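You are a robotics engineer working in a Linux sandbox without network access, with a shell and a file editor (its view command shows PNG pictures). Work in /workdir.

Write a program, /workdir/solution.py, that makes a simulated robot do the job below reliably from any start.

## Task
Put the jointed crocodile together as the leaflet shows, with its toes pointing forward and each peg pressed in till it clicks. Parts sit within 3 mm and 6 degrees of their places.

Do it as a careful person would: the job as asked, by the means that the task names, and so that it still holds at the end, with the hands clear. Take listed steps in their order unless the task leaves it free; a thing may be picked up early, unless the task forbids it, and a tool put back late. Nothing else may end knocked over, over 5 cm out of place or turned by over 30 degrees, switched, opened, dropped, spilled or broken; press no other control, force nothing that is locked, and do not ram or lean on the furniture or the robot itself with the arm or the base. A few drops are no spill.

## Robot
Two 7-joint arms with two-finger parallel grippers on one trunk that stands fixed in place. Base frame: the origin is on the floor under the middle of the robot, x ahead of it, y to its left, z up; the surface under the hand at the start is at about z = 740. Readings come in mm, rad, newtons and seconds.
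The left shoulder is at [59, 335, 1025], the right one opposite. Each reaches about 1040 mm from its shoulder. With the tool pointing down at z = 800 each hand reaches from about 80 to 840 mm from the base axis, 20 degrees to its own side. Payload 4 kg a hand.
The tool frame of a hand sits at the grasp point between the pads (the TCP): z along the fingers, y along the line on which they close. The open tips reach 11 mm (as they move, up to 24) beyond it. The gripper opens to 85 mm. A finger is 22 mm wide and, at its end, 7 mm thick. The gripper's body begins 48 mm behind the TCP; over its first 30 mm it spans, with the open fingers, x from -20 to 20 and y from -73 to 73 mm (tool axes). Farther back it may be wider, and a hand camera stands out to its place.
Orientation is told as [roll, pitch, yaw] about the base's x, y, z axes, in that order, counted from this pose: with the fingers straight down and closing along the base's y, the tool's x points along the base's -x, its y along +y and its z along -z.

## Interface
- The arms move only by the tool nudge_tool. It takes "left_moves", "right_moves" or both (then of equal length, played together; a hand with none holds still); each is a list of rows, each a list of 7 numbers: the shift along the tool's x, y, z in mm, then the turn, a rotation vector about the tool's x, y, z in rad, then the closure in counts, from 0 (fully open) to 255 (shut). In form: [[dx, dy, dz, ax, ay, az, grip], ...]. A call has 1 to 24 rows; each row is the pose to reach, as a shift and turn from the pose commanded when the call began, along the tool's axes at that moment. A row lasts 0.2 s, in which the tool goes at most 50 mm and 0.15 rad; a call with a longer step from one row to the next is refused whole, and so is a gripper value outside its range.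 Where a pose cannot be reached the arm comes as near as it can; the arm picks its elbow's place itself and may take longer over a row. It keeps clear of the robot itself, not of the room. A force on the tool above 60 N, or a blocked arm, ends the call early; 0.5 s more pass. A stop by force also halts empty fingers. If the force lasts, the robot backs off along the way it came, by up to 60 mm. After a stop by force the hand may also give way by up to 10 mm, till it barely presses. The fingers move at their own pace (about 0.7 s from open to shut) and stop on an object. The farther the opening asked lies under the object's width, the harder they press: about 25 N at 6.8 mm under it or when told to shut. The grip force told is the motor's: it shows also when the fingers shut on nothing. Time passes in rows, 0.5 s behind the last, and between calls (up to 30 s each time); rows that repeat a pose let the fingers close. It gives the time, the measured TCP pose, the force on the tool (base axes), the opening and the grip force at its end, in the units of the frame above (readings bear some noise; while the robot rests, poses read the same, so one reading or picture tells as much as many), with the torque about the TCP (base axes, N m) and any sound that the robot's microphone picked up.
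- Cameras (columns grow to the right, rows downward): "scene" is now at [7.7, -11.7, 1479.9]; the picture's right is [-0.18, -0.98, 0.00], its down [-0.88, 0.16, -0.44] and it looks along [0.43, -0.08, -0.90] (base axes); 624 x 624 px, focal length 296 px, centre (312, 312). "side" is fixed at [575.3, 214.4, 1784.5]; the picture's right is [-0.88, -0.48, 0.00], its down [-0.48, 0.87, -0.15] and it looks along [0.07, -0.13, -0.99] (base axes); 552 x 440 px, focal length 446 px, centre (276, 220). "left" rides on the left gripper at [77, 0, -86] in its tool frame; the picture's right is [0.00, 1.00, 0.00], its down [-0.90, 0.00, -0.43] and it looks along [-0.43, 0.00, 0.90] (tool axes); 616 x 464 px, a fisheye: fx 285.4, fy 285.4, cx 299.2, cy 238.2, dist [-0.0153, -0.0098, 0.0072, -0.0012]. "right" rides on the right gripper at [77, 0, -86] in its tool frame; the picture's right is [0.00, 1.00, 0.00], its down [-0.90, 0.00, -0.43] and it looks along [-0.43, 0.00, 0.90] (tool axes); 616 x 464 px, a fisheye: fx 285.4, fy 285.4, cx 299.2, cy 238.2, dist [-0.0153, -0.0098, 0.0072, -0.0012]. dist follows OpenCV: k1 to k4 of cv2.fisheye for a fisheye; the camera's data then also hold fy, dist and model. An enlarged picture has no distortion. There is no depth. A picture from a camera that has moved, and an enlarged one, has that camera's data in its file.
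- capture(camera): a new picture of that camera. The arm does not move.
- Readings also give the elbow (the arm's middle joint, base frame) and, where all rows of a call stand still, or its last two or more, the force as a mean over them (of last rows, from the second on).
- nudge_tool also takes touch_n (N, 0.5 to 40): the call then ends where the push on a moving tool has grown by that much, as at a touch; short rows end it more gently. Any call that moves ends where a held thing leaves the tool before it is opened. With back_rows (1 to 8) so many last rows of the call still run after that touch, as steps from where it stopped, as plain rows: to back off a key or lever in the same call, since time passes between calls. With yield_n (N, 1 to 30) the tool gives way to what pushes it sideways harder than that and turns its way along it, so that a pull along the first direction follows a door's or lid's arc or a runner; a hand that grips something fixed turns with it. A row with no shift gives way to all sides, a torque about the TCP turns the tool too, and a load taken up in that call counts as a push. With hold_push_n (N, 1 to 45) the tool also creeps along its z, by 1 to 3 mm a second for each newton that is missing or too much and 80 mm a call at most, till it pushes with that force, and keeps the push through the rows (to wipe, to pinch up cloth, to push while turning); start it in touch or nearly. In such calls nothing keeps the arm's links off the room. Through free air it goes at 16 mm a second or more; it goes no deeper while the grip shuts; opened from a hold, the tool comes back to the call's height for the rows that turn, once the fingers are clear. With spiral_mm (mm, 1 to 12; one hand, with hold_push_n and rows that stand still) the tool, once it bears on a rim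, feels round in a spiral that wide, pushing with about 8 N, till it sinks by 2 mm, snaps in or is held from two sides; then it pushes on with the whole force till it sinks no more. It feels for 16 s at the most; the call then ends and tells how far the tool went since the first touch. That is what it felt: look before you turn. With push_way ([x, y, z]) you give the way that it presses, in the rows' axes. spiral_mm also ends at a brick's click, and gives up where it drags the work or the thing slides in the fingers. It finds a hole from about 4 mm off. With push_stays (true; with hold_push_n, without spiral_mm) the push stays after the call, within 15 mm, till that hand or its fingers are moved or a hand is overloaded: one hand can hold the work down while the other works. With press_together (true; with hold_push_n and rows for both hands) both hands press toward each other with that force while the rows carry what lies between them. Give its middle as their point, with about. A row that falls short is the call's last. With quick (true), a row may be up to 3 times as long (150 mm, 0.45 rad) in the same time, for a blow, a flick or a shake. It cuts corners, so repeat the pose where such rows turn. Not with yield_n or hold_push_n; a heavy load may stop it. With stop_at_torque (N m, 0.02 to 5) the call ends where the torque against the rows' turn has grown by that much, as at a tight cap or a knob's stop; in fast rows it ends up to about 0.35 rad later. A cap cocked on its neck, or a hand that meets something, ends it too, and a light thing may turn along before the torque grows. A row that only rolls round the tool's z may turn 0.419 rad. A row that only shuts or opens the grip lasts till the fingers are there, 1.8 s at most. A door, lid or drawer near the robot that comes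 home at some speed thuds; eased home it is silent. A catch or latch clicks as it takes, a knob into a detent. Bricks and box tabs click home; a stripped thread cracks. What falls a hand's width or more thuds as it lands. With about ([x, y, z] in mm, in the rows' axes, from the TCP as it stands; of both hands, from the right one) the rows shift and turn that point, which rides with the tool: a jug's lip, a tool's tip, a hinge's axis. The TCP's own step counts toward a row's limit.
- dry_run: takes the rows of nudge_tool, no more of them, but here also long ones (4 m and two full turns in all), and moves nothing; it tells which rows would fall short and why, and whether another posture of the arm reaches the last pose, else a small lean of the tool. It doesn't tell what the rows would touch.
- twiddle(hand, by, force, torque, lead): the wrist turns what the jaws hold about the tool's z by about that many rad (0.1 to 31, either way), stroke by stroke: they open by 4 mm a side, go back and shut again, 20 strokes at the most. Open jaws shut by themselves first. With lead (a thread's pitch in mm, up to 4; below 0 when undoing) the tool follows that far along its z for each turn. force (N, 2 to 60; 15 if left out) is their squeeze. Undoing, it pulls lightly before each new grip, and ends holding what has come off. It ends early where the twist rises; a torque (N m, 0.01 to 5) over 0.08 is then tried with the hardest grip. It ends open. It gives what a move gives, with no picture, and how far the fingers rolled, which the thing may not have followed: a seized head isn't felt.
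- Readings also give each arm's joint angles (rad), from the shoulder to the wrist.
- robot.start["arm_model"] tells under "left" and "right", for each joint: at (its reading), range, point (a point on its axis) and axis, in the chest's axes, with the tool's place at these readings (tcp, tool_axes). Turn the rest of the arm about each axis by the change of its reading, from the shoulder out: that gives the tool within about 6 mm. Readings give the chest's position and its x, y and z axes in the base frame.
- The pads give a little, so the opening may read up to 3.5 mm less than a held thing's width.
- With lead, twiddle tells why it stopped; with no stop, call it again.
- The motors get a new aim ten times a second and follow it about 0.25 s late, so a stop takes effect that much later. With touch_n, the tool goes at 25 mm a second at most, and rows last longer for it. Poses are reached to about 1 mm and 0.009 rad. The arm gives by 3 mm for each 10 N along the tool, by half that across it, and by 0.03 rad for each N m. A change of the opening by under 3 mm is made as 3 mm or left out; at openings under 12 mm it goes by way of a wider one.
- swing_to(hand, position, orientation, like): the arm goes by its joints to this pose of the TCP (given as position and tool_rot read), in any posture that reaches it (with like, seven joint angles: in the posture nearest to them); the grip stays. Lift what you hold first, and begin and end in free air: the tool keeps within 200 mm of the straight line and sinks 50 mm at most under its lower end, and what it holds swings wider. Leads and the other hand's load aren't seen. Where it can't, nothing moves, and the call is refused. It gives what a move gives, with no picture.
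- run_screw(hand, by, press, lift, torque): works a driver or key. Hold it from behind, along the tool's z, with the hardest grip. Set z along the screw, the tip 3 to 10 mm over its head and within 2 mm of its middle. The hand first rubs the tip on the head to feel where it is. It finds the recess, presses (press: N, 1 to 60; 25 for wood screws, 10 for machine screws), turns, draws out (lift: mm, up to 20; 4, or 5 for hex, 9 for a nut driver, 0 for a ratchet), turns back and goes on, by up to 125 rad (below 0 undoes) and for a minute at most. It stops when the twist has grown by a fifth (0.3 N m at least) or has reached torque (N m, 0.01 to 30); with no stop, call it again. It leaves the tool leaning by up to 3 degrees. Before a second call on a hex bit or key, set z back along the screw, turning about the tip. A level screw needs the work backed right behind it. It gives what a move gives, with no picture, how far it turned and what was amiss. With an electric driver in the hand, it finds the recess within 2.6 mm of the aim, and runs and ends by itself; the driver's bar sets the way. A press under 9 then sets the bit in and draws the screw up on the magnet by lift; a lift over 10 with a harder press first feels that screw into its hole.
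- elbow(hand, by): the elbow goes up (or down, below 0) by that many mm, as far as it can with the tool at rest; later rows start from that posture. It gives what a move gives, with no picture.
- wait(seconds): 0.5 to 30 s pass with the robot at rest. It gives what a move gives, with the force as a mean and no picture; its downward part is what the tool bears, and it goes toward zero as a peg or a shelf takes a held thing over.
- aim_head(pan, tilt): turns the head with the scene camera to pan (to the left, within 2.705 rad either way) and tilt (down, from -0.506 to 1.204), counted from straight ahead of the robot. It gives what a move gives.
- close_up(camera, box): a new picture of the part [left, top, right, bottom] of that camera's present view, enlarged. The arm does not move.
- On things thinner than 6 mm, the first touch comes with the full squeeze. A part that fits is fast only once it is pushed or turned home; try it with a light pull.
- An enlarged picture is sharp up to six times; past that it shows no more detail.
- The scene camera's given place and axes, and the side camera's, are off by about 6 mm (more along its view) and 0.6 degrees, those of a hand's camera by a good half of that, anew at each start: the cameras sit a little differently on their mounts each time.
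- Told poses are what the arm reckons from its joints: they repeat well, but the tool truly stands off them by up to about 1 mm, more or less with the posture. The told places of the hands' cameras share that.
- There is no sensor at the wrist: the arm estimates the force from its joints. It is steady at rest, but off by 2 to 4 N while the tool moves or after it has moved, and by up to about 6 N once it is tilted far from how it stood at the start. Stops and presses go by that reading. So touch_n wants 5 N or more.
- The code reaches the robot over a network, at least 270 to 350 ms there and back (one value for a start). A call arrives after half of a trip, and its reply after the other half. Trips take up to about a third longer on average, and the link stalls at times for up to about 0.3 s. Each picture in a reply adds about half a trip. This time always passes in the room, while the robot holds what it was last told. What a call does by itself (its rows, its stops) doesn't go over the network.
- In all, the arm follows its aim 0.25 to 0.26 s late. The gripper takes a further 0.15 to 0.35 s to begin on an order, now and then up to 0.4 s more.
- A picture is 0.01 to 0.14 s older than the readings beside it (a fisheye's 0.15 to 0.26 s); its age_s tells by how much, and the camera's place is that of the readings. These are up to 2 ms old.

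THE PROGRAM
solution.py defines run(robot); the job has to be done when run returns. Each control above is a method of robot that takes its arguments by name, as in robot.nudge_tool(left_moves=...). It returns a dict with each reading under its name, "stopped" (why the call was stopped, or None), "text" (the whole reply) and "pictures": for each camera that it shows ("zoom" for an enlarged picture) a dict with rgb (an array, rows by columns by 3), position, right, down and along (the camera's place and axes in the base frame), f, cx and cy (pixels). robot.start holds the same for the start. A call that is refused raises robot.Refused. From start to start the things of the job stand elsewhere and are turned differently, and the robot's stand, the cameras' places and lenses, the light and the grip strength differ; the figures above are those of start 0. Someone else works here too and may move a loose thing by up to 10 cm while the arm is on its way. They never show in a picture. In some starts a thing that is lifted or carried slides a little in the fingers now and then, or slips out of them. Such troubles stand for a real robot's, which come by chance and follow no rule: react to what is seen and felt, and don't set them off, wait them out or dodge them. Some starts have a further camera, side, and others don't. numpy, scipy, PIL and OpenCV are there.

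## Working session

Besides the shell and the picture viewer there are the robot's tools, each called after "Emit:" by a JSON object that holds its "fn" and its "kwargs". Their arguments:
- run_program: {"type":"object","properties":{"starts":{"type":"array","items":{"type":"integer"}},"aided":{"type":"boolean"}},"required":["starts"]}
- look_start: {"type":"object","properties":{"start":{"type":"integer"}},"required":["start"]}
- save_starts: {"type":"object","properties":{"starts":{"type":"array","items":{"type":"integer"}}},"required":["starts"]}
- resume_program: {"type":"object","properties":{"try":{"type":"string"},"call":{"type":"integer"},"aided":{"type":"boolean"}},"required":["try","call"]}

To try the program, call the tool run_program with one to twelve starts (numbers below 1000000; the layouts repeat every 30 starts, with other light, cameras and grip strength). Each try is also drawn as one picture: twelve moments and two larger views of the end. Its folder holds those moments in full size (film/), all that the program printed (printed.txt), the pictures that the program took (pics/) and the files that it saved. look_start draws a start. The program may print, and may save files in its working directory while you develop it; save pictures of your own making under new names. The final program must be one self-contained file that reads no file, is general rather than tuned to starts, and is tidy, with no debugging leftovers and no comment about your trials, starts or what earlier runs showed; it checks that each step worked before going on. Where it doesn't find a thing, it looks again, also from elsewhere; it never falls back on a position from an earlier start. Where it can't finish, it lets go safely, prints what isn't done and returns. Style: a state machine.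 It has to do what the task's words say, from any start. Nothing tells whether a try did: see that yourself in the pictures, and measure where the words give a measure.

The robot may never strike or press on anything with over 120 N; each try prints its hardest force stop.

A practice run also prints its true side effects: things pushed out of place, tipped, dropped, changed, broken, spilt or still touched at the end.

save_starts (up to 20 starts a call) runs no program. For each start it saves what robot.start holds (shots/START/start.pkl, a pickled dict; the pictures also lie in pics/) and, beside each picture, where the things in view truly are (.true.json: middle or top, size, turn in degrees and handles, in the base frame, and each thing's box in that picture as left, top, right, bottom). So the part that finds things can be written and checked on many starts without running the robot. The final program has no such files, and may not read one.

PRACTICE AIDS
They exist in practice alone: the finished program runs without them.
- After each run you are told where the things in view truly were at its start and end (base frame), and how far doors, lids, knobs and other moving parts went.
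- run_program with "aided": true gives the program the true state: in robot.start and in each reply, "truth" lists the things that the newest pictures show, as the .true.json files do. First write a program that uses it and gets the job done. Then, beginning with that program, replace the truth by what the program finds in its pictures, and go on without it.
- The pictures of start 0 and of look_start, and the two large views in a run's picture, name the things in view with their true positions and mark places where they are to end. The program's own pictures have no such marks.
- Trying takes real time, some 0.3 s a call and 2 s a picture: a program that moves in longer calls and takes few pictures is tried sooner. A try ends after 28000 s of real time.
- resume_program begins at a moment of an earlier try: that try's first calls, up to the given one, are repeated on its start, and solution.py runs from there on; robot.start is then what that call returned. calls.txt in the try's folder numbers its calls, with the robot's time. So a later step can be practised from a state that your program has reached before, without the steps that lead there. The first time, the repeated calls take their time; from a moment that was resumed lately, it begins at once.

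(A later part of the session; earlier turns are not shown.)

```bash
cd /workdir && cat src/40_* src/50_* src/60_*
```

```text
# ---------------------------------------------------------------------------
# Finding things by their colour and silhouette
# ---------------------------------------------------------------------------

# Mean and spread of each surface's tint (see tints), and how its three numbers go together.
SURFACES = {
    "table": ((0.0, 0.0, 0.0), (0.03, 0.03, 0.35), (0.0, 0.2, 0.0)),
    "worn": ((0.08, -0.02, 0.2), (0.035, 0.03, 0.3), (-0.2, 0.2, 0.0)),
    "other": ((0.13, -0.23, 0.4), (0.045, 0.07, 0.9), (0.3, 0.0, 0.0)),
    "tan": ((0.22, 0.02, 0.6), (0.055, 0.075, 0.42), (0.8, -0.4, -0.4)),
    "dark": ((0.37, -0.03, -0.35), (0.075, 0.07, 0.35), (0.6, 0.0, 0.0)),
    "red": ((0.57, 0.08, -0.08), (0.065, 0.07, 0.35), (0.75, 0.0, 0.0)),
    "orange": ((0.57, 0.31, 0.22), (0.09, 0.08, 0.35), (0.5, -0.3, 0.0)),
}


def tints(view):
    """For each pixel: redness, yellowness and brightness, as log ratios to the green table top."""
    red, green, blue = np.log(cv2.GaussianBlur(view.image, (0, 0), 1.2) + 8).transpose(2, 0, 1)
    tint = np.dstack([red - green, green - blue, green])
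    greenness = green - (red + blue) / 2
    painted = (greenness > 0.085) & (greenness < 0.26) & (green < 5.3) & ~view.mask(view.blockers)
    return tint - median_colour(tint[painted][::5])


def surfaces(view):
    """For each kind of surface, a map of the chance that a pixel shows it."""
    tint, odds = tints(view), {}
    for name, (mean, spread, (first, second, third)) in SURFACES.items():
        together = np.array([[1, first, second], [first, 1, third], [second, third, 1]])
        root = np.linalg.cholesky(together * np.outer(spread, spread))
        distance = np.square((tint - np.float32(mean)) @ np.linalg.inv(root).T.astype(np.float32)).sum(2)
        odds[name] = (1 + distance / 8) ** -5.5 / np.float32(np.prod(np.diag(root)))
    odds["table"] += odds.pop("worn")
    odds["other"] += 4
    glaring = (view.image[..., 0] > 240) & (tint[..., 0] < 0.25) & (tint[..., 1] < 0.15)
    odds["tan"][glaring] += 1e4
    total = sum(odds.values())
    return {name: value / total for name, value in odds.items()}


def lying(kind, spot, yaw):
    """A part that rests on the table with its middle over this spot."""
    return Thing(kind, flat(*spot[:2], TABLE_TOP, yaw) @ pose(-SHAPES[kind].middle * (1, 1, 0)))


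def stencil(view, thing, centre, zoom, size):
    """The thing's silhouette and a band round it, on a square about this pixel."""
    inside = np.zeros(size, np.uint8)
    middle = (np.array(size[::-1]) - 1) / 2
    fill(inside, [(view.project(apply(thing.frame, solid)) - centre) * zoom + middle for solid in thing.shape.solids])
    return inside.astype(np.float32), (cv2.dilate(inside, np.ones((7, 7))) - inside).astype(np.float32)


class Patch:
    """The surroundings of a blob of one wood, at one pixel to the mm."""

    def __init__(self, view, shares, wood, centre, spot, radius):
        self.view, self.centre, self.spot = view, centre, spot
        self.zoom = 1 / view.scale(spot)
        self.size = (2 * int(radius) + 1,) * 2
        warp = np.c_[self.zoom * np.eye(2), int(radius) - self.zoom * centre]
        hidden = view.mask(view.blockers)
        self.own, self.unfit = (cv2.warpAffine(np.where(hidden, 0.4, share).astype(np.float32), warp, self.size,
                                               borderValue=0.4)
                                for share in (shares[wood], shares[wood] + 0.5 * shares["other"]))

    def match(self, thing):
        """The best likeness as the thing slides over the table, and the thing there."""
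        size = (2 * int(thing.shape.radius * 1.2 + 5) + 1,) * 2
        inside, band = stencil(self.view, thing, self.centre, self.zoom, size)
        likeness = (cv2.matchTemplate(self.own, inside / inside.sum(), cv2.TM_CCORR)
                    - cv2.matchTemplate(self.unfit, band / band.sum(), cv2.TM_CCORR))
        _, best, _, corner = cv2.minMaxLoc(likeness)
        pixel = self.centre + (np.array(corner) - (self.size[0] - size[0]) / 2) / self.zoom
        return best, thing.at(pose(self.view.meets(pixel, self.spot[2]) - self.spot) @ thing.frame)

    def likeness(self, thing):
        inside, band = stencil(self.view, thing, self.centre, self.zoom, self.size)
        return (self.own * inside).sum() / max(inside.sum(), 1) - (self.unfit * band).sum() / max(band.sum(), 1)

    def best(self, kinds):
        """The part that explains the blob best, and its score."""
        guesses = [self.match(lying(kind, self.spot, yaw))
                   for kind in kinds for yaw in np.arange(0, 2 * np.pi, np.pi / 15)]
        tried, scored = [], [(0, None)]
        for likeness, guess in sorted(guesses, key=lambda pair: -pair[0]):
            if likeness < 0.25 or len(tried) == 3:
                break
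            if not any(old.kind == guess.kind and length(turn_of(inverse(old.frame) @ guess.frame)) < 0.7
                       for old in tried):
                tried.append(guess)
                found, support = refine(self.view, guess, [], ON_TABLE, (4, 2, 1))
                scored.append(((self.likeness(found) + support) / 2, found))
        return max(scored, key=lambda pair: pair[0])


def search(view, kinds, wanted):
    """The parts of these kinds that lie at wanted spots, the surest first."""
    shares, found = surfaces(view), []
    for wood in {SHAPES[kind].wood for kind in kinds}:
        alike = [kind for kind in kinds if SHAPES[kind].wood == wood]
        radius = max(SHAPES[kind].radius for kind in alike)
        blobs = cv2.morphologyEx(np.uint8((shares[wood] > 0.5) & ~view.mask(view.blockers)), cv2.MORPH_OPEN,
                                 np.ones((3, 3)))
        _, _, boxes, centres = cv2.connectedComponentsWithStats(blobs)
        for (_, _, width, height, area), centre in zip(boxes[1:], centres[1:]):
            spot = view.meets(centre, TABLE_TOP + 10)
            scale = view.scale(spot)
            if wanted(spot) and 0.2 < area / (scale * radius) ** 2 < 6:
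                patch = Patch(view, shares, wood, centre, spot, 1.2 * radius + 12 + 0.4 * max(width, height) / scale)
                score, thing = patch.best(alike)
                if score > 0.58:
                    found.append((score, thing))
    return [thing for _, thing in sorted(found, key=lambda pair: -pair[0])]


def in_place(view, shares, thing):
    """Whether the thing's wood is seen where the thing should be."""
    patch = Patch(view, shares, thing.shape.wood, view.project(thing.middle), thing.middle, 1.2 * thing.shape.radius + 15)
    likeness, found = patch.match(thing)
    return likeness > 0.33 and length(found.middle - thing.middle) < 5

# ---------------------------------------------------------------------------
# The robot
# ---------------------------------------------------------------------------

DOWN = pose(turn=np.diag([-1.0, 1.0, -1.0]))
FULL_GAP = 85.2
WRIST_TO_TCP = 309.5
LONGEST_STRETCH = 708
LEAST_TURN = np.radians(0.5)
REST_JOINTS = {"left": [-0.43, -0.02, -0.16, 2.04, 0, 1.13, 0.03], "right": [-0.72, -0.02, -0.44, 2.04, 0, 1.13, 0.04]}


class Hitch(Exception):
    """A step that didn't work."""


def hand(position, heading, lean=(0, 0, 0)):
    """The tool's pose: pointing down with this heading, then leaned by this rotation vector."""
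    return pose(position, lean) @ flat(0, 0, 0, heading) @ DOWN


def lean_of(frame):
    axis = np.cross(-UP, frame[:3, 2])
    return unit(axis) * np.arctan2(length(axis), -frame[2, 2])


def heading_of(frame):
    return yaw_of(pose(turn=-lean_of(frame)) @ frame @ DOWN)


def camera_of(picture):
    return pose(picture["position"], np.column_stack([picture[axis] for axis in ("right", "down", "along")]))


def hand_skin(frame, gap):
    """Points on the gripper and the wrist, with the tool at this pose."""
    return apply(frame, np.vstack([gripper(round(gap)).skin, WRIST.skin]))


class Rig:
    """The robot with its latest readings."""

    def __init__(self, robot):
        self.robot = robot
        self.readings = robot.start
        self.clicks = 0

    def do(self, control, **arguments):
        try:
            reply = getattr(self.robot, control)(**arguments)
        except self.robot.Refused as refusal:
            raise Hitch(f"{control} was refused: {refusal}") from None
        if "left_position" in reply:
            self.readings = reply
        self.clicks += "heard: snap" in reply["text"]
        return reply

    def close_up(self, camera, lens, frame, point, radius):
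        """An enlarged picture of a ball, from the camera with this lens and pose."""
        local = apply(inverse(frame), point)
        off_axis = np.arctan2(length(local[:2]), local[2])
        angles = off_axis + np.array([-1, 1]) * np.arctan2(radius, length(local))
        near, far = lens["f"] * (angles if lens.get("model") == "fisheye" else np.tan(np.minimum(angles, 1.3)))
        size = np.array(lens["rgb"].shape[1::-1])
        side = int(np.clip(far - near, size[0] / 7, 0.8 * size.min()))
        centre = np.array([lens["cx"], lens["cy"]]) + (near + far) / 2 * unit(local[:2])
        corner = np.clip(centre - side / 2, 0, size - side).astype(int)
        return self.do("close_up", camera=camera, box=[*corner.tolist(), *(corner + side).tolist()])["pictures"]["zoom"]


class SceneCamera:
    """The head's camera, aimed at the table."""

    def __init__(self, rig):
        self.rig = rig
        rig.do("aim_head", pan=0, tilt=0.95)
        self.lens = rig.do("capture", camera="scene")["pictures"]["scene"]
        self.frame = camera_of(self.lens)

    def look(self, point, radius):
        return View(self.rig.close_up("scene", self.lens, self.frame, point, radius), self.frame)


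class Arm:
    """One arm with its gripper and camera, and the thing that it holds."""

    def __init__(self, rig, side):
        self.rig = rig
        self.side = side
        self.sign = 1 if side == "left" else -1
        self.shoulder = np.array(rig.readings["chest position"]) + (59, 335 * self.sign, 0)
        self.rest = hand((320, 400 * self.sign, 1000), np.pi + 0.24 * self.sign)
        self.height_error = 0.0
        self.lens = rig.readings["pictures"][side]
        self.mount = inverse(self.frame) @ camera_of(self.lens)
        self.calibrated = False
        self.closure = 0
        self.load = self.grip = self.load_width = None

    def reading(self, name):
        return np.array(self.rig.readings[f"{self.side}_{name}"], float)

    @property
    def frame(self):
        turn = Rotation.from_euler("xyz", self.reading("tool_rot")).as_matrix()
        return pose(self.reading("position") - UP * self.height_error, turn) @ DOWN

    @property
    def gap(self):
        return float(self.reading("finger_gap"))

    def stretch(self, frame):
        """From the shoulder to the wrist, with the tool at this pose."""
        return apply(frame, (0, 0, -WRIST_TO_TCP)) - self.shoulder

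    def reaches(self, frame):
        return 250 < length(self.stretch(frame)) < LONGEST_STRETCH

    def bearing(self, point):
        x, y, _ = point - self.shoulder
        return np.arctan2(y, x)

    def roll(self, frame):
        """About how far the wrist is rolled from the middle of its range, up to whole turns."""
        return wrap(heading_of(frame) - self.bearing(frame[:3, 3]) - np.pi)

    def route(self, targets, pace):
        """Row by row through these poses, each turn the way that the wrist's range allows."""
        joints = self.reading("joint angles")
        start, roll, frames = self.frame, -self.sign * (joints[4] + joints[6]), []
        roll += wrap(self.roll(start) - roll)
        for end in targets:
            shift, lean = end[:3, 3] - start[:3, 3], lean_of(end) - lean_of(start)
            swing = wrap(heading_of(end) - heading_of(start))
            roll += swing - wrap(self.bearing(end[:3, 3]) - self.bearing(start[:3, 3]))
            if abs(roll) > 3.5 and (abs(swing) > 0.3 or length(shift * LEVEL) > 50):
                swing, roll = swing + wrap(roll) - roll, wrap(roll)
            count = int(max(length(shift) / pace, np.hypot(swing, length(lean)) / 0.13)) + 1
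            frames += [hand(start[:3, 3] + share * shift, heading_of(start) + share * swing,
                            lean_of(start) + share * lean) for share in np.arange(1, count + 1) / count]
            start = end
        return frames

    def play(self, frames, **options):
        """Runs these poses as the rows of one call, and checks that the load is still held."""
        steps = inverse(self.frame) @ np.array(frames)
        rows = [[*step[:3, 3].tolist(), *turn_of(step).tolist(), self.closure] for step in steps]
        reply = self.rig.do("nudge_tool", **{f"{self.side}_moves": rows}, **options)
        stopped = reply["stopped"] or ""
        if self.load:
            self.load.frame = self.frame @ self.grip
            if "left the tool" in stopped or self.gap < self.load_width - 3:
                kind, self.load = self.load.kind, None
                raise Hitch(f"the {kind} left the {self.side} hand")
        if "out of reach" in reply["text"]:
            raise Hitch(f"the {self.side} arm fell short")
        if stopped and "as much as was asked" not in stopped:
            raise Hitch(f"the {self.side} arm was {stopped}")

    def whole_steps(self, target):
        """The pose nearest to the target that the motors' steps of 1 mm and half a degree give."""
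        now = self.frame
        turn = np.round(turn_of(target @ inverse(now)) / LEAST_TURN) * LEAST_TURN
        return pose(now[:3, 3] + np.round(target[:3, 3] - now[:3, 3]), pose(turn=turn)[:3, :3] @ now[:3, :3])

    def move(self, *targets, pace=15):
        frames = self.route([self.whole_steps(target) for target in targets], pace)
        for first in range(0, len(frames), 24):
            self.play(frames[first:first + 24])

    def settle(self, target):
        """Moves to a pose and takes up what is left of the way."""
        for _ in range(3):
            if np.allclose(self.whole_steps(target), self.frame, atol=1e-4):
                break
            self.move(target)

    def aim(self, target, point):
        """Like settle, but gives up a little heading where that brings this point of the load nearer its place."""
        local = apply(self.grip, point)
        goal = apply(target, local)
        choices = []
        for steps in range(-3, 4):
            frame = self.whole_steps(flat(*goal, steps * LEAST_TURN) @ pose(-goal) @ target)
            choices.append((length((apply(frame, local) - goal) * LEVEL) + 0.04 * abs(steps), frame))
        self.settle(min(choices, key=lambda choice: choice[0])[1])

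    def lift(self, height):
        self.move(raised(self.frame, height))

    def feel(self, way, force=6):
        """Moves slowly by this shift, or till it touches something. Tells how much of the way is left."""
        start, way = self.frame, np.round(way)
        count = min(int(length(way) / 1.5) + 1, 24)
        self.play([pose(way * (row + 1) / count) @ start for row in range(count)], touch_n=force)
        return (start[:3, 3] + way - self.frame[:3, 3]) @ unit(way)

    def lower(self, height, beyond=0):
        """Feels its way down to this height of the TCP, and this far beyond. Tells whether it got to the height."""
        return any(self.feel(UP * (height - beyond - self.frame[2, 3]), force) < beyond + 3 for force in (6, 9))

    def set_gap(self, gap):
        self.closure = int(np.clip(round((FULL_GAP - gap) * 3), 0, 255))
        self.play([self.frame])

    def squeeze(self, width):
        """Shuts the fingers on something of this width, and checks that it is there."""
        self.set_gap(width - 14)
        if not max(width - 9, 2) < self.gap < width + 5:
            raise Hitch(f"the {self.side} hand shut to {self.gap:.0f} mm, not to {width:.0f}")
        self.load_width = self.gap

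    def hold(self, thing):
        self.load, self.grip = thing, inverse(self.frame) @ thing.frame

    def placing(self, frame):
        """The tool's pose that puts the load at this pose."""
        return frame @ inverse(self.grip)

    def release(self, room):
        self.load = None
        self.set_gap(max(self.gap + room, 14))

    def look(self, point, radius):
        camera = self.frame @ self.mount
        picture = self.rig.close_up(self.side, self.lens, camera, point, radius)
        return View(picture, camera, [Thing("gripper", self.frame, gripper(round(self.gap)))])

    @property
    def parked(self):
        return length(self.frame[:3, 3] - self.rest[:3, 3]) < 20

    def untangle(self):
        """Gives the parked arm its usual posture back."""
        joints = REST_JOINTS[self.side]
        if np.abs(wrap(self.reading("joint angles") - joints)).max() > 0.6:
            angles = Rotation.from_matrix((self.rest @ DOWN)[:3, :3]).as_euler("xyz")
            self.rig.do("swing_to", hand=self.side, position=self.rest[:3, 3].tolist(), orientation=angles.tolist(),
                        like=joints)

# ---------------------------------------------------------------------------
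# The table and what lies on it
# ---------------------------------------------------------------------------

PIECES = ["head", "chest", "hip", "upper tail", "tail tip"]
LEGS = {"right leg": 1, "left leg": -1}
KIT = Counter(PIECES + 2 * list(LEGS) + 4 * ["peg"])
TILES = [np.array([x, y, TABLE_TOP]) for x in (620, 370, 870) for y in (-120, 120, -360, 360)]
CELL = 4
GRID = np.stack(np.meshgrid(np.arange(100, 1200, CELL), np.arange(-700, 700, CELL), [TABLE_TOP], indexing="ij"), -1)[:, :, 0]


def disc(diameter):
    return cv2.getStructuringElement(cv2.MORPH_ELLIPSE, (diameter // CELL | 1,) * 2)


def prism(name, cells, bottom, top):
    """A thing that covers the convex hull of these cells of GRID."""
    hull = cv2.approxPolyDP(cv2.convexHull(GRID[cells][:, :2].astype(np.float32)), 2, True)[:, 0]
    return Thing(name, np.eye(4), Shape("other", [posts(bottom, *[(x, y, top) for x, y in hull])]))


class Bench:
    """The table top, the kit's parts on it, and all other things as low or tall blocks."""

    def __init__(self):
        self.parts = []
        self.top = None
        self.low, self.tall = [], []

    def part(self, kind):
        return next((part for part in self.parts if part.kind == kind), None)

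    def missing(self):
        return KIT - Counter(part.kind for part in self.parts)

    def beside(self, thing, room=25):
        """The other parts that may be within this distance of a thing."""
        return [part for part in self.parts if part is not thing
                and length(part.middle - thing.middle) < part.shape.radius + thing.shape.radius + room]

    def inland(self, points):
        """How far these points are from the table's edge; below zero beyond it."""
        return -self.top.distance(points)

    def chart(self, view, shares):
        """Finds the table top in the overview, and on it whatever isn't a known part."""
        pixels = view.project(GRID).astype(np.float32)
        bare, known = (cv2.remap(image.astype(np.float32), pixels, None, cv2.INTER_LINEAR) > 0.5
                       for image in (shares["table"], view.mask(self.parts)))
        bare = cv2.morphologyEx(np.uint8(bare), cv2.MORPH_CLOSE, disc(12)) | cv2.dilate(np.uint8(known), disc(12))
        _, labels, sizes, _ = cv2.connectedComponentsWithStats(cv2.morphologyEx(bare, cv2.MORPH_OPEN, disc(60)))
        if len(sizes) < 2:
            raise Hitch("the table isn't seen")
        self.top = prism("table", labels == 1 + sizes[1:, -1].argmax(), 0, 2 * TABLE_TOP)
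        covered = np.uint8((self.inland(GRID) > 12) & (bare == 0))
        count, labels = cv2.connectedComponents(cv2.morphologyEx(covered, cv2.MORPH_OPEN, disc(20)))
        breadth = 2 * CELL * cv2.distanceTransform(covered, cv2.DIST_L2, 3)
        blobs = [labels == label for label in range(1, count)]
        self.low = [prism("low", blob, TABLE_TOP, TABLE_TOP + 25) for blob in blobs if breadth[blob].max() < 75]
        self.tall = [prism("tall", blob, TABLE_TOP, TABLE_TOP + 300) for blob in blobs if breadth[blob].max() >= 75]

    def collect(self, view, spot, radius):
        """Adds the missing parts that this view shows round a spot."""
        blockers, known = view.blockers, None
        while self.missing() and known != len(self.parts):
            known, view.blockers = len(self.parts), blockers + self.parts
            woods = {SHAPES[kind].wood for kind in self.missing()}
            kinds = [kind for kind in SHAPES if SHAPES[kind].wood in woods]
            for thing in search(view, kinds, lambda place: length(place - spot) < radius and self.inland(place) > -25):
                if thing.kind in self.missing() and clearance(thing.skin, self.parts, 1) > -4:
                    self.parts.append(thing)

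    def measure(self, view, part):
        """Fits a part on the table to a view of it. Tells whether it is there."""
        guess = lying(part.kind, part.middle, yaw_of(part.frame))
        found, support = refine(view, guess, self.beside(part), ON_TABLE, (4, 2, 0.8))
        if support < 0.6:
            for guess in search(view, [part.kind], lambda place: length(place - part.middle) < 45)[:1]:
                found, support = refine(view, guess, self.beside(part), ON_TABLE)
        if support > 0.45:
            part.frame = found.frame
        return support > 0.45
```

```bash
cd /workdir && cat src/70_* src/80_*
```

```text
# ---------------------------------------------------------------------------
# Choosing grasps and places
# ---------------------------------------------------------------------------

CRUISE = 46
FINGER_ROOM = 10

# Between the pads: x, y, the tool's heading in degrees, the part's width there, and the
# fingertips' height over the table. A part is put in its place with the first of its grasps.
GRASPS = {
    "head": [(-15, 0, 0, 46, 5), (-78, 0, 0, 25, 3)],
    "chest": [(28, 0, 0, 56, 5), (28, 0, 90, 78, 3)],
    "hip": [(22, 0, 0, 56, 5), (28, 0, 90, 78, 3)],
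    "upper tail": [(26, 0, 0, 43, 5), (24, 1, 49, 61, 3), (24, -1, -49, 61, 3), (25, 0, 90, 72, 3)],
    "tail tip": [(34, 0, 0, 28, 4), (58, 0, 0, 21, 3)],
    "peg": [(-14, 0, 180, 6, 2), (3, 0, 0, 13, 2), (-4, 0, 90, 35, 2)],
    **{kind: [(x, side * y, side * heading, width, 2)
              for x, y, heading, width in ((-1.5, 35.5, 69.4, 39), (2.4, 24.1, -55, 31), (-2.9, 26.2, 5, 63))]
       for kind, side in LEGS.items()},
}

STATION = dict(zip(PIECES, np.cumsum([0] + [PITCH[kind] for kind in PIECES[:-1]])))
SITE = Shape("other", [whole(posts(-50, (-102, 22, 99), (-40, 50, 99), (215, 46, 99), (285, 16, 99))),
                       whole(posts(-50, (-12, 88, 99), (120, 88, 99)))])


class Grasp:
    """A way to hold a part. To gain reach, the tool may be turned on the part by a twist,
    leaned with its camera on top, and tilted toward one finger (all in degrees)."""

    def __init__(self, kind, number=0, flip=0, lean=0, twist=0, tilt=0):
        x, y, heading, self.width, height = GRASPS[kind][number]
        self.name = (kind, number, flip, lean)
        self.effort = number / 2 + lean / 12 + abs(twist) / 6 + abs(tilt) / 2
        heading, lean, tilt = np.radians([heading + flip + twist, lean, tilt])
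        corner = 11 * np.sin(lean)
        height += corner + (self.width / 2 + 12) * abs(np.sin(tilt))
        tips = hand((x, y, height), heading) @ pose((corner, 0, 0), (0, lean, 0)) @ pose(turn=(tilt, 0, 0))
        self.tool = tips @ pose((0, 0, -tip_reach(self.width)))
        self.opening = min(self.width + FINGER_ROOM + abs(twist) / 2, FULL_GAP)


@cache
def all_grasps(kind):
    ways = product(range(len(GRASPS[kind])), (0, 180), (0, 12, 24, 36, 44, 50), (0, 14, -14), (0, 8, -8))
    return sorted((Grasp(kind, *way) for way in ways), key=lambda grasp: grasp.effort)


def crowding(bench, tool, gap, part=None):
    """A cost for how near the hand at this pose comes to other things than this part."""
    skin = hand_skin(tool, gap)
    beside = clearance(skin, [other for other in bench.parts if other is not part] + bench.low, 6)
    headroom = clearance(skin, bench.tall, 30)
    return (6 - beside) / 2 + 10 * (beside < 0) + (30 - headroom) / 5 + 100 * (headroom < 5)


def best_grasp(bench, arms, part, grasps, tried):
    """The cheapest of these grasps, as its cost, the arm and the grasp."""
    best = (100, None, None)
    for grasp, arm in product(grasps, arms):
        tool = part.frame @ grasp.tool
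        cost = grasp.effort + 3 * tried[arm.side, grasp.name] + max(length(arm.stretch(tool)) - 500, 0) / 150
        if cost < best[0] and arm.reaches(tool) and arm.reaches(raised(tool, CRUISE)):
            cost += crowding(bench, tool, grasp.opening, part)
            best = min(best, (cost, arm, grasp), key=lambda choice: choice[0])
    return best


def shortfall(distances, wanted):
    return np.maximum(wanted - distances, 0)


def distance_to(things, points):
    return np.min([thing.distance(points) for thing in things] + [np.full(points.shape[:-1], np.inf)], 0)


def span(arm, points):
    return length((points - arm.shoulder) * LEVEL)


def best_site(bench, arms):
    """The head's pose: in reach of both hands, clear of edges and obstacles, with few parts in the way."""
    spots = GRID[50:150:4, 115:235:4].reshape(-1, 3)
    border = block(np.arange(-102, 290, 14), np.arange(-88, 89, 11), [5])
    border = border[np.abs(SITE.distance(border) + 4) < 7]
    hands = np.array([(-15, 0, 5), (30, 55, 5), (30, -55, 5), (82, 55, 5), (82, -55, 5), (215, 0, 5)])
    choices = []
    for yaw in np.arange(0, 2 * np.pi, np.pi / 12):
        turn = flat(0, 0, 0, yaw)
        edge, work = (spots[:, None] + apply(turn, points) for points in (border, hands))
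        cost = (shortfall(bench.inland(edge), 35) / 8 + shortfall(bench.inland(work), 130).mean(1)[:, None] / 15
                + shortfall(distance_to(bench.low + bench.tall, edge), 10) / 2).max(1)
        cost += shortfall(distance_to(bench.tall, work), 135).max(1) / 8
        for arm in arms:
            cost += shortfall(-span(arm, work), -670).max(1) / 8
        for part in bench.parts:
            if part.kind != "head":
                middle = apply(inverse(turn), part.middle - spots)
                cost += np.clip((0.8 * part.shape.radius - SITE.distance(middle)) / 12, 0, 1)
        choices.append((cost.min(), flat(*spots[cost.argmin()], yaw)))
    return min(choices, key=lambda choice: choice[0])[1]


def free_spot(bench, site, arm):
    """The tool's pose that sets the arm's load down off the site, where it is easy to take again."""
    part, radius = arm.load, arm.load.shape.radius
    spots = GRID[40:180:3, 60:290:3].reshape(-1, 3) + 5 * UP
    others = [other for other in bench.parts if other is not part]
    room = np.min([length(spots - other.middle) - 0.8 * other.shape.radius for other in others]
                  + [distance_to(bench.low, spots)], 0)
    cost = (length((spots - part.middle) * LEVEL) / 150 + shortfall(room, radius + 32) / 6
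            + shortfall(Thing("site", site, SITE).distance(spots), radius + 8) / 2
            + shortfall(bench.inland(spots), radius + 55) / 5 + shortfall(distance_to(bench.tall, spots), 140) / 8
            + shortfall(-span(arm, spots), -665) / 4 + shortfall(span(arm, spots), 380) / 20)
    choices = []
    for index in np.argsort(cost)[:120:3]:
        tool = pose((spots[index] - part.middle) * LEVEL - UP * (part.skin[:, 2].min() - TABLE_TOP)) @ arm.frame
        choices.append((cost[index] + crowding(bench, tool, arm.gap + FINGER_ROOM, part) + 50 * (not arm.reaches(tool)), tool))
    return min(choices, key=lambda choice: choice[0])[1]


def meeting_point(bench):
    """Where the hands pass a peg: before the robot's middle, over as bare a stretch of table as there is."""
    spots = GRID[85:120:3, 150:201:3].reshape(-1, 3) + 5 * UP
    cost = (shortfall(distance_to(bench.parts + bench.low, spots), 70) + shortfall(bench.inland(spots), 180)
            + shortfall(distance_to(bench.tall, spots), 160) * 2 + np.abs(spots[:, 1]) / 10)
    return spots[cost.argmin()] + 50 * UP


def viewpoint(bench, arms, point, height):
    """An arm and a pose of its tool over this point, for a look at it."""
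    choices = []
    for arm, turn, back in product(arms, (0, 1.5, -1.5, 3), (0, 60, 120)):
        tool = hand((*point[:2], TABLE_TOP + height), arm.bearing(point) + np.pi + turn)
        tool = pose(back * unit((arm.shoulder - point) * LEVEL)) @ tool
        cost = abs(turn) / 3 + back / 20 + span(arm, point) / 300 + arm.parked + 100 * (not arm.reaches(tool))
        choices.append((cost + crowding(bench, tool, FULL_GAP), arm, tool))
    return min(choices, key=lambda choice: choice[0])

# ---------------------------------------------------------------------------
# What the two arms do on the bench
# ---------------------------------------------------------------------------

LOOSE_FIT = np.array([3, 3, 5, 0.02, 0.02, 0.1])
IN_HAND = np.array([1.5, 1.5, 0.3, 0.003, 0.003, 0.05])
PEG_IN_HAND = np.array([1.5, 1.5, 1.5, 0.04, 0.04, 0.04])
PEG_TIP = (-PEG_SHAFT, 0, PEG_RADIUS)
KNOB = (0, 0, 11)


def hinge(piece):
    """The point on the table under a piece's rear hole."""
    return apply(piece.frame, (PITCH[piece.kind], 0, 0))


def socket(piece, leg_kind):
    """The pose of a leg of this kind in the piece."""
    return piece.frame @ pose((SOCKET_X[piece.kind], LEGS[leg_kind] * SOCKET_Y, 0))


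def pinned(piece):
    """The pose of a peg that is home in the piece's front hole."""
    return raised(piece.frame, LUG_TOP) @ inverse(PEG_AXIS)


def at_height(frame, height):
    return raised(frame, height - frame[2, 3])


class Crew:
    """The two arms and the bench. Each method either does its step or raises a Hitch."""

    def __init__(self, rig, bench):
        self.rig = rig
        self.bench = bench
        self.arms = [Arm(rig, side) for side in ("left", "right")]

    def other(self, arm):
        return next(other for other in self.arms if other is not arm)

    def rise(self, arm):
        """Goes straight up till hand and load pass over the parts."""
        skins = [hand_skin(arm.frame, arm.gap)] + ([arm.load.skin] if arm.load else [])
        height = TABLE_TOP + CRUISE - np.vstack(skins)[:, 2].min()
        if height > 4:
            arm.lift(height)

    def travel(self, arm, target):
        """Takes a hand to a pose over the parts, by a way that keeps clear of tall things."""
        other = self.other(arm)
        if not (other.parked or other.load):
            self.park(other)
        self.rise(arm)
        first, last = (pose(-130 * unit(frame[:3, 3] * LEVEL)) @ frame for frame in (arm.frame, target))
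        best = (-np.inf, None)
        for way in ([target], [last, target], [first, target], [first, last, target]):
            skins = [hand_skin(frame, arm.gap)[::3] for frame in arm.route(way, 40)]
            headroom = clearance(np.vstack(skins), self.bench.tall, 25)
            if headroom > best[0] + 2:
                best = (headroom, way)
            if headroom >= 25:
                break
        arm.move(*best[1], pace=28 if arm.load else 45)

    def park(self, arm):
        """Takes a hand up and aside, out of the scene camera's view of the table."""
        if not arm.parked:
            self.rise(arm)
            back = pose(-min(130, length(arm.frame[:2, 3]) / 5) * unit(arm.frame[:3, 3] * LEVEL)) @ arm.frame
            arm.move(at_height(back, max(back[2, 3], 870)), arm.rest, pace=45)
        arm.untangle()

    def hover(self, point, height, arms=None):
        """Brings a hand's camera over a point. Gives that arm, or None if none gets there."""
        cost, arm, tool = viewpoint(self.bench, arms or self.arms, point, height)
        if cost > 50:
            return None
        self.travel(arm, tool)
        if arm.gap < 80:
            arm.set_gap(FULL_GAP)
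        return arm

    def sees(self, arm, part):
        """Measures a part on the table with a hand's camera. Tells whether it is there."""
        return any(self.bench.measure(arm.look(part.middle, part.shape.radius + margin), part) for margin in (15, 50))

    def locate(self, arm, *parts):
        for part in parts:
            if not self.sees(arm, part):
                raise Hitch(f"the {part.kind} isn't where it was")

    def touch_table(self, arm):
        """Learns the table's height as this arm reckons it."""
        spot = meeting_point(self.bench)
        contact = TABLE_TOP + tip_reach(0)
        self.travel(arm, hand((*spot[:2], contact + CRUISE), arm.bearing(spot) + np.pi))
        arm.set_gap(0)
        arm.lift(20 - CRUISE)
        arm.lower(contact + 5, beyond=20)
        error = arm.frame[2, 3] - contact
        self.rise(arm)
        if abs(error) > 12:
            raise Hitch(f"the {arm.side} hand didn't feel the table where it should be")
        arm.height_error += error

    def calibrate(self, arm):
        """Finds how the hand's camera truly sits, from five views of one part."""
        stands = [(-1.6, (20, 0), 80), (-0.8, (50, 50), 150), (0, (30, -30), 65), (0.8, (50, 0), 150), (1.6, (20, 20), 75)]
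        choices = []
        for part in self.bench.parts:
            tools = [hand((*part.middle[:2], TABLE_TOP + height), arm.bearing(part.middle) + np.pi + turn)
                     @ pose((-x, -y, 0)) for turn, (x, y), height in stands]
            cost = sum(100 * (not arm.reaches(tool)) + crowding(self.bench, tool, FULL_GAP) for tool in tools)
            choices.append((cost + span(arm, part.middle) / 200 + 200 / part.shape.radius, part, tools))
        _, part, tools = min(choices, key=lambda choice: choice[0])
        sightings, spot = [], part.middle
        arm.set_gap(FULL_GAP)
        for tool in tools:
            self.travel(arm, tool)
            view = arm.look(spot, part.shape.radius + (15 if sightings else 35))
            for guess in search(view, [part.kind], lambda place: length(place - spot) < 50)[:1]:
                found, support = refine(view, guess, [], LOOSE_FIT)
                if support > 0.5:
                    sightings.append((view, found))
                    spot = guess.middle
        if len(sightings) < 4:
            raise Hitch(f"the {arm.side} camera lost sight of the {part.kind}")
        fix, discord = hand_eye(sightings, lying(part.kind, spot, yaw_of(sightings[-1][1].frame)))
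        if discord > 0.7:
            raise Hitch(f"the {arm.side} camera's views of the {part.kind} disagree")
        arm.mount = arm.mount @ fix
        arm.calibrated = True

    def pick(self, arm, part, grasp):
        """Takes a part off the table, and notes how it sits in the hand."""
        self.travel(arm, raised(part.frame @ grasp.tool, CRUISE))
        arm.set_gap(grasp.opening)
        self.locate(arm, part)
        tool = part.frame @ grasp.tool
        if length((tool - arm.frame)[:2, 3]) > 12:
            raise Hitch(f"the {part.kind} has moved")
        arm.settle(raised(tool, 27))
        if not arm.lower(tool[2, 3]):
            raise Hitch(f"the fingers met something on their way down to the {part.kind}")
        arm.squeeze(grasp.width)
        self.bench.measure(arm.look(part.middle, part.shape.radius + 15), part)
        arm.hold(part)
        self.rise(arm)

    def set_down(self, arm, tool):
        """Puts the load on the table, with the tool at this pose."""
        part = arm.load
        self.travel(arm, raised(tool, CRUISE))
        arm.settle(raised(tool, 27))
        if not arm.lower(tool[2, 3] + 3, beyond=8):
            raise Hitch(f"something is under the {part.kind}")
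        arm.release(FINGER_ROOM)
        self.rise(arm)
        self.locate(arm, part)

    def check_load(self, arm, view):
        """Measures anew how the load sits in the hand."""
        slack = PEG_IN_HAND if arm.load.kind == "peg" else IN_HAND
        found, support = refine(view, arm.load, self.bench.beside(arm.load, 60), slack, (4, 2, 0.8))
        if support < 0.5:
            raise Hitch(f"the {arm.load.kind} has slid in the fingers")
        arm.load.frame = found.frame
        arm.hold(arm.load)

    def compare(self, arm, piece):
        """Measures the load and the piece that it goes to, in one picture."""
        radius = (length(piece.middle - arm.load.middle) + piece.shape.radius + arm.load.shape.radius) / 2
        view = arm.look((piece.middle + arm.load.middle) / 2, radius)
        self.check_load(arm, view)
        if not self.bench.measure(view, piece):
            raise Hitch(f"the {piece.kind} isn't where it was")

    def join(self, arm, front, yaw):
        """Slides the load's upper lug over the lower lug of the piece in front."""
        piece = arm.load

        def behind(distance):
            return arm.placing(flat(*hinge(front), yaw) @ pose((distance, 0, 0)))

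        self.travel(arm, raised(behind(16), CRUISE))
        self.compare(arm, front)
        arm.settle(raised(behind(16), 27))
        if not arm.lower(behind(16)[2, 3] + 2, beyond=6):
            raise Hitch(f"something is under the {piece.kind}")
        piece.frame = at_height(piece.frame, TABLE_TOP)
        arm.hold(piece)
        arm.lift(1)
        self.compare(arm, front)
        arm.settle(at_height(behind(15), arm.frame[2, 3]))
        for _ in range(3):
            arm.feel((behind(0) - arm.frame)[:3, 3] * LEVEL)
            self.compare(arm, front)
            if length((piece.frame[:3, 3] - hinge(front)) * LEVEL) < 0.8:
                break
        arm.lift(-1)
        arm.release(FINGER_ROOM)
        self.rise(arm)
        self.locate(arm, front, piece)

    def hand_over(self, giver):
        """Passes a peg that is held by its shaft to the other hand, which takes its head from above."""
        taker, peg = self.other(giver), giver.load
        slant = hand((0, 0, 0), giver.sign * np.pi / 2, (-giver.sign * np.pi / 4, 0, 0))
        offer = pose(meeting_point(self.bench) - (slant @ giver.grip @ PEG_AXIS)[:3, 3]) @ slant
        self.travel(giver, hand(offer[:3, 3] + 15 * UP, heading_of(offer)))
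        giver.move(offer)
        self.check_load(giver, giver.look(peg.middle, 35))
        axis = peg.frame @ PEG_AXIS
        inward = -axis[:3, 2]
        ahead = unit(np.array([1, 0, 0]) - inward * inward[0])
        hold = pose(apply(axis, (0, 0, 2 + tip_reach(13))), np.column_stack([ahead, np.cross(inward, ahead), inward]))
        taker.set_gap(27)
        self.travel(taker, hold @ pose((0, 0, -100)))
        taker.settle(hold @ pose((0, 0, -30)))
        if taker.feel((hold - taker.frame)[:3, 3], 8) > 3:
            raise Hitch("the hands touched before the peg was reached")
        taker.squeeze(2 * PEG_RADIUS)
        taker.hold(peg)
        giver.release(14)
        giver.move(giver.frame @ pose((0, 0, -30)), raised(giver.frame @ pose((0, 0, -110)), -20))
        self.park(giver)
        return taker

    def insert(self, arm, piece):
        """Stands the peg over the piece's front hole and pushes it in, harder and harder till it clicks."""
        peg, clicks = arm.load, self.rig.clicks

        def over(height, heading):
            tool = hand((0, 0, 0), heading)
            tool = pose(turn=np.cross((tool @ arm.grip)[:3, 0], UP)) @ tool
            return pose(piece.frame[:3, 3] + UP * (LUG_TOP + height) - apply(tool @ arm.grip, PEG_TIP)) @ tool

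        heading = min(yaw_of(piece.frame) + np.array([-0.5, 0.5]) * np.pi,
                      key=lambda way: crowding(self.bench, over(25, way), 13, peg) + abs(arm.roll(over(25, way))) / 3)
        arm.move(hand(arm.frame[:3, 3] + 25 * UP, heading_of(arm.frame)))
        self.travel(arm, over(25, heading))
        self.compare(arm, piece)
        arm.settle(over(4, heading))
        self.locate(arm, piece)
        arm.settle(over(4, heading))
        bottom = over(-PEG_SHAFT, heading)[2, 3]
        for force in (12, 22, 36):
            left = arm.feel(UP * (bottom - 6 - arm.frame[2, 3]), force) - 6
            if self.rig.clicks > clicks:
                break
            if left > PEG_SHAFT - 2:
                raise Hitch("the peg missed its hole")
        arm.release(12)
        peg.frame = raised(pinned(piece), max(left, 0))

    def press(self, arm, piece):
        """Presses with shut fingers on a peg that stands in the piece. Tells whether it is then home."""
        clicks, top = self.rig.clicks, TABLE_TOP + LUG_TOP + PEG_HEAD + tip_reach(0)
        arm.set_gap(0)
        arm.settle(hand((*piece.frame[:2, 3], top + PEG_SHAFT + 4), heading_of(arm.frame)))
        arm.feel(-UP * (PEG_SHAFT + 8))
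        arm.play([arm.frame] * 15, hold_push_n=45)
        arm.feel(UP * 3)
        return self.rig.clicks > clicks or arm.frame[2, 3] < top + 1

    def add_leg(self, arm, piece):
        """Lowers the leg's knob into its socket, with a new look and a new try where it meets the rim."""
        leg = arm.load

        def over(height, offset=0):
            return arm.placing(socket(piece, leg.kind) @ pose((offset, 0, height)))

        self.travel(arm, over(CRUISE))
        self.compare(arm, piece)
        for offset in (0, 0, 0.5, -0.5):
            arm.settle(over(22))
            self.compare(arm, piece)
            arm.aim(over(22, offset), KNOB)
            arm.feel(-UP * 27)
            if leg.frame[2, 3] < TABLE_TOP + 3:
                break
            arm.lift(TABLE_TOP + 22 - leg.frame[2, 3])
        else:
            raise Hitch(f"the {leg.kind} didn't go into its socket")
        arm.release(8)
        self.rise(arm)
        self.locate(arm, piece, leg)
```

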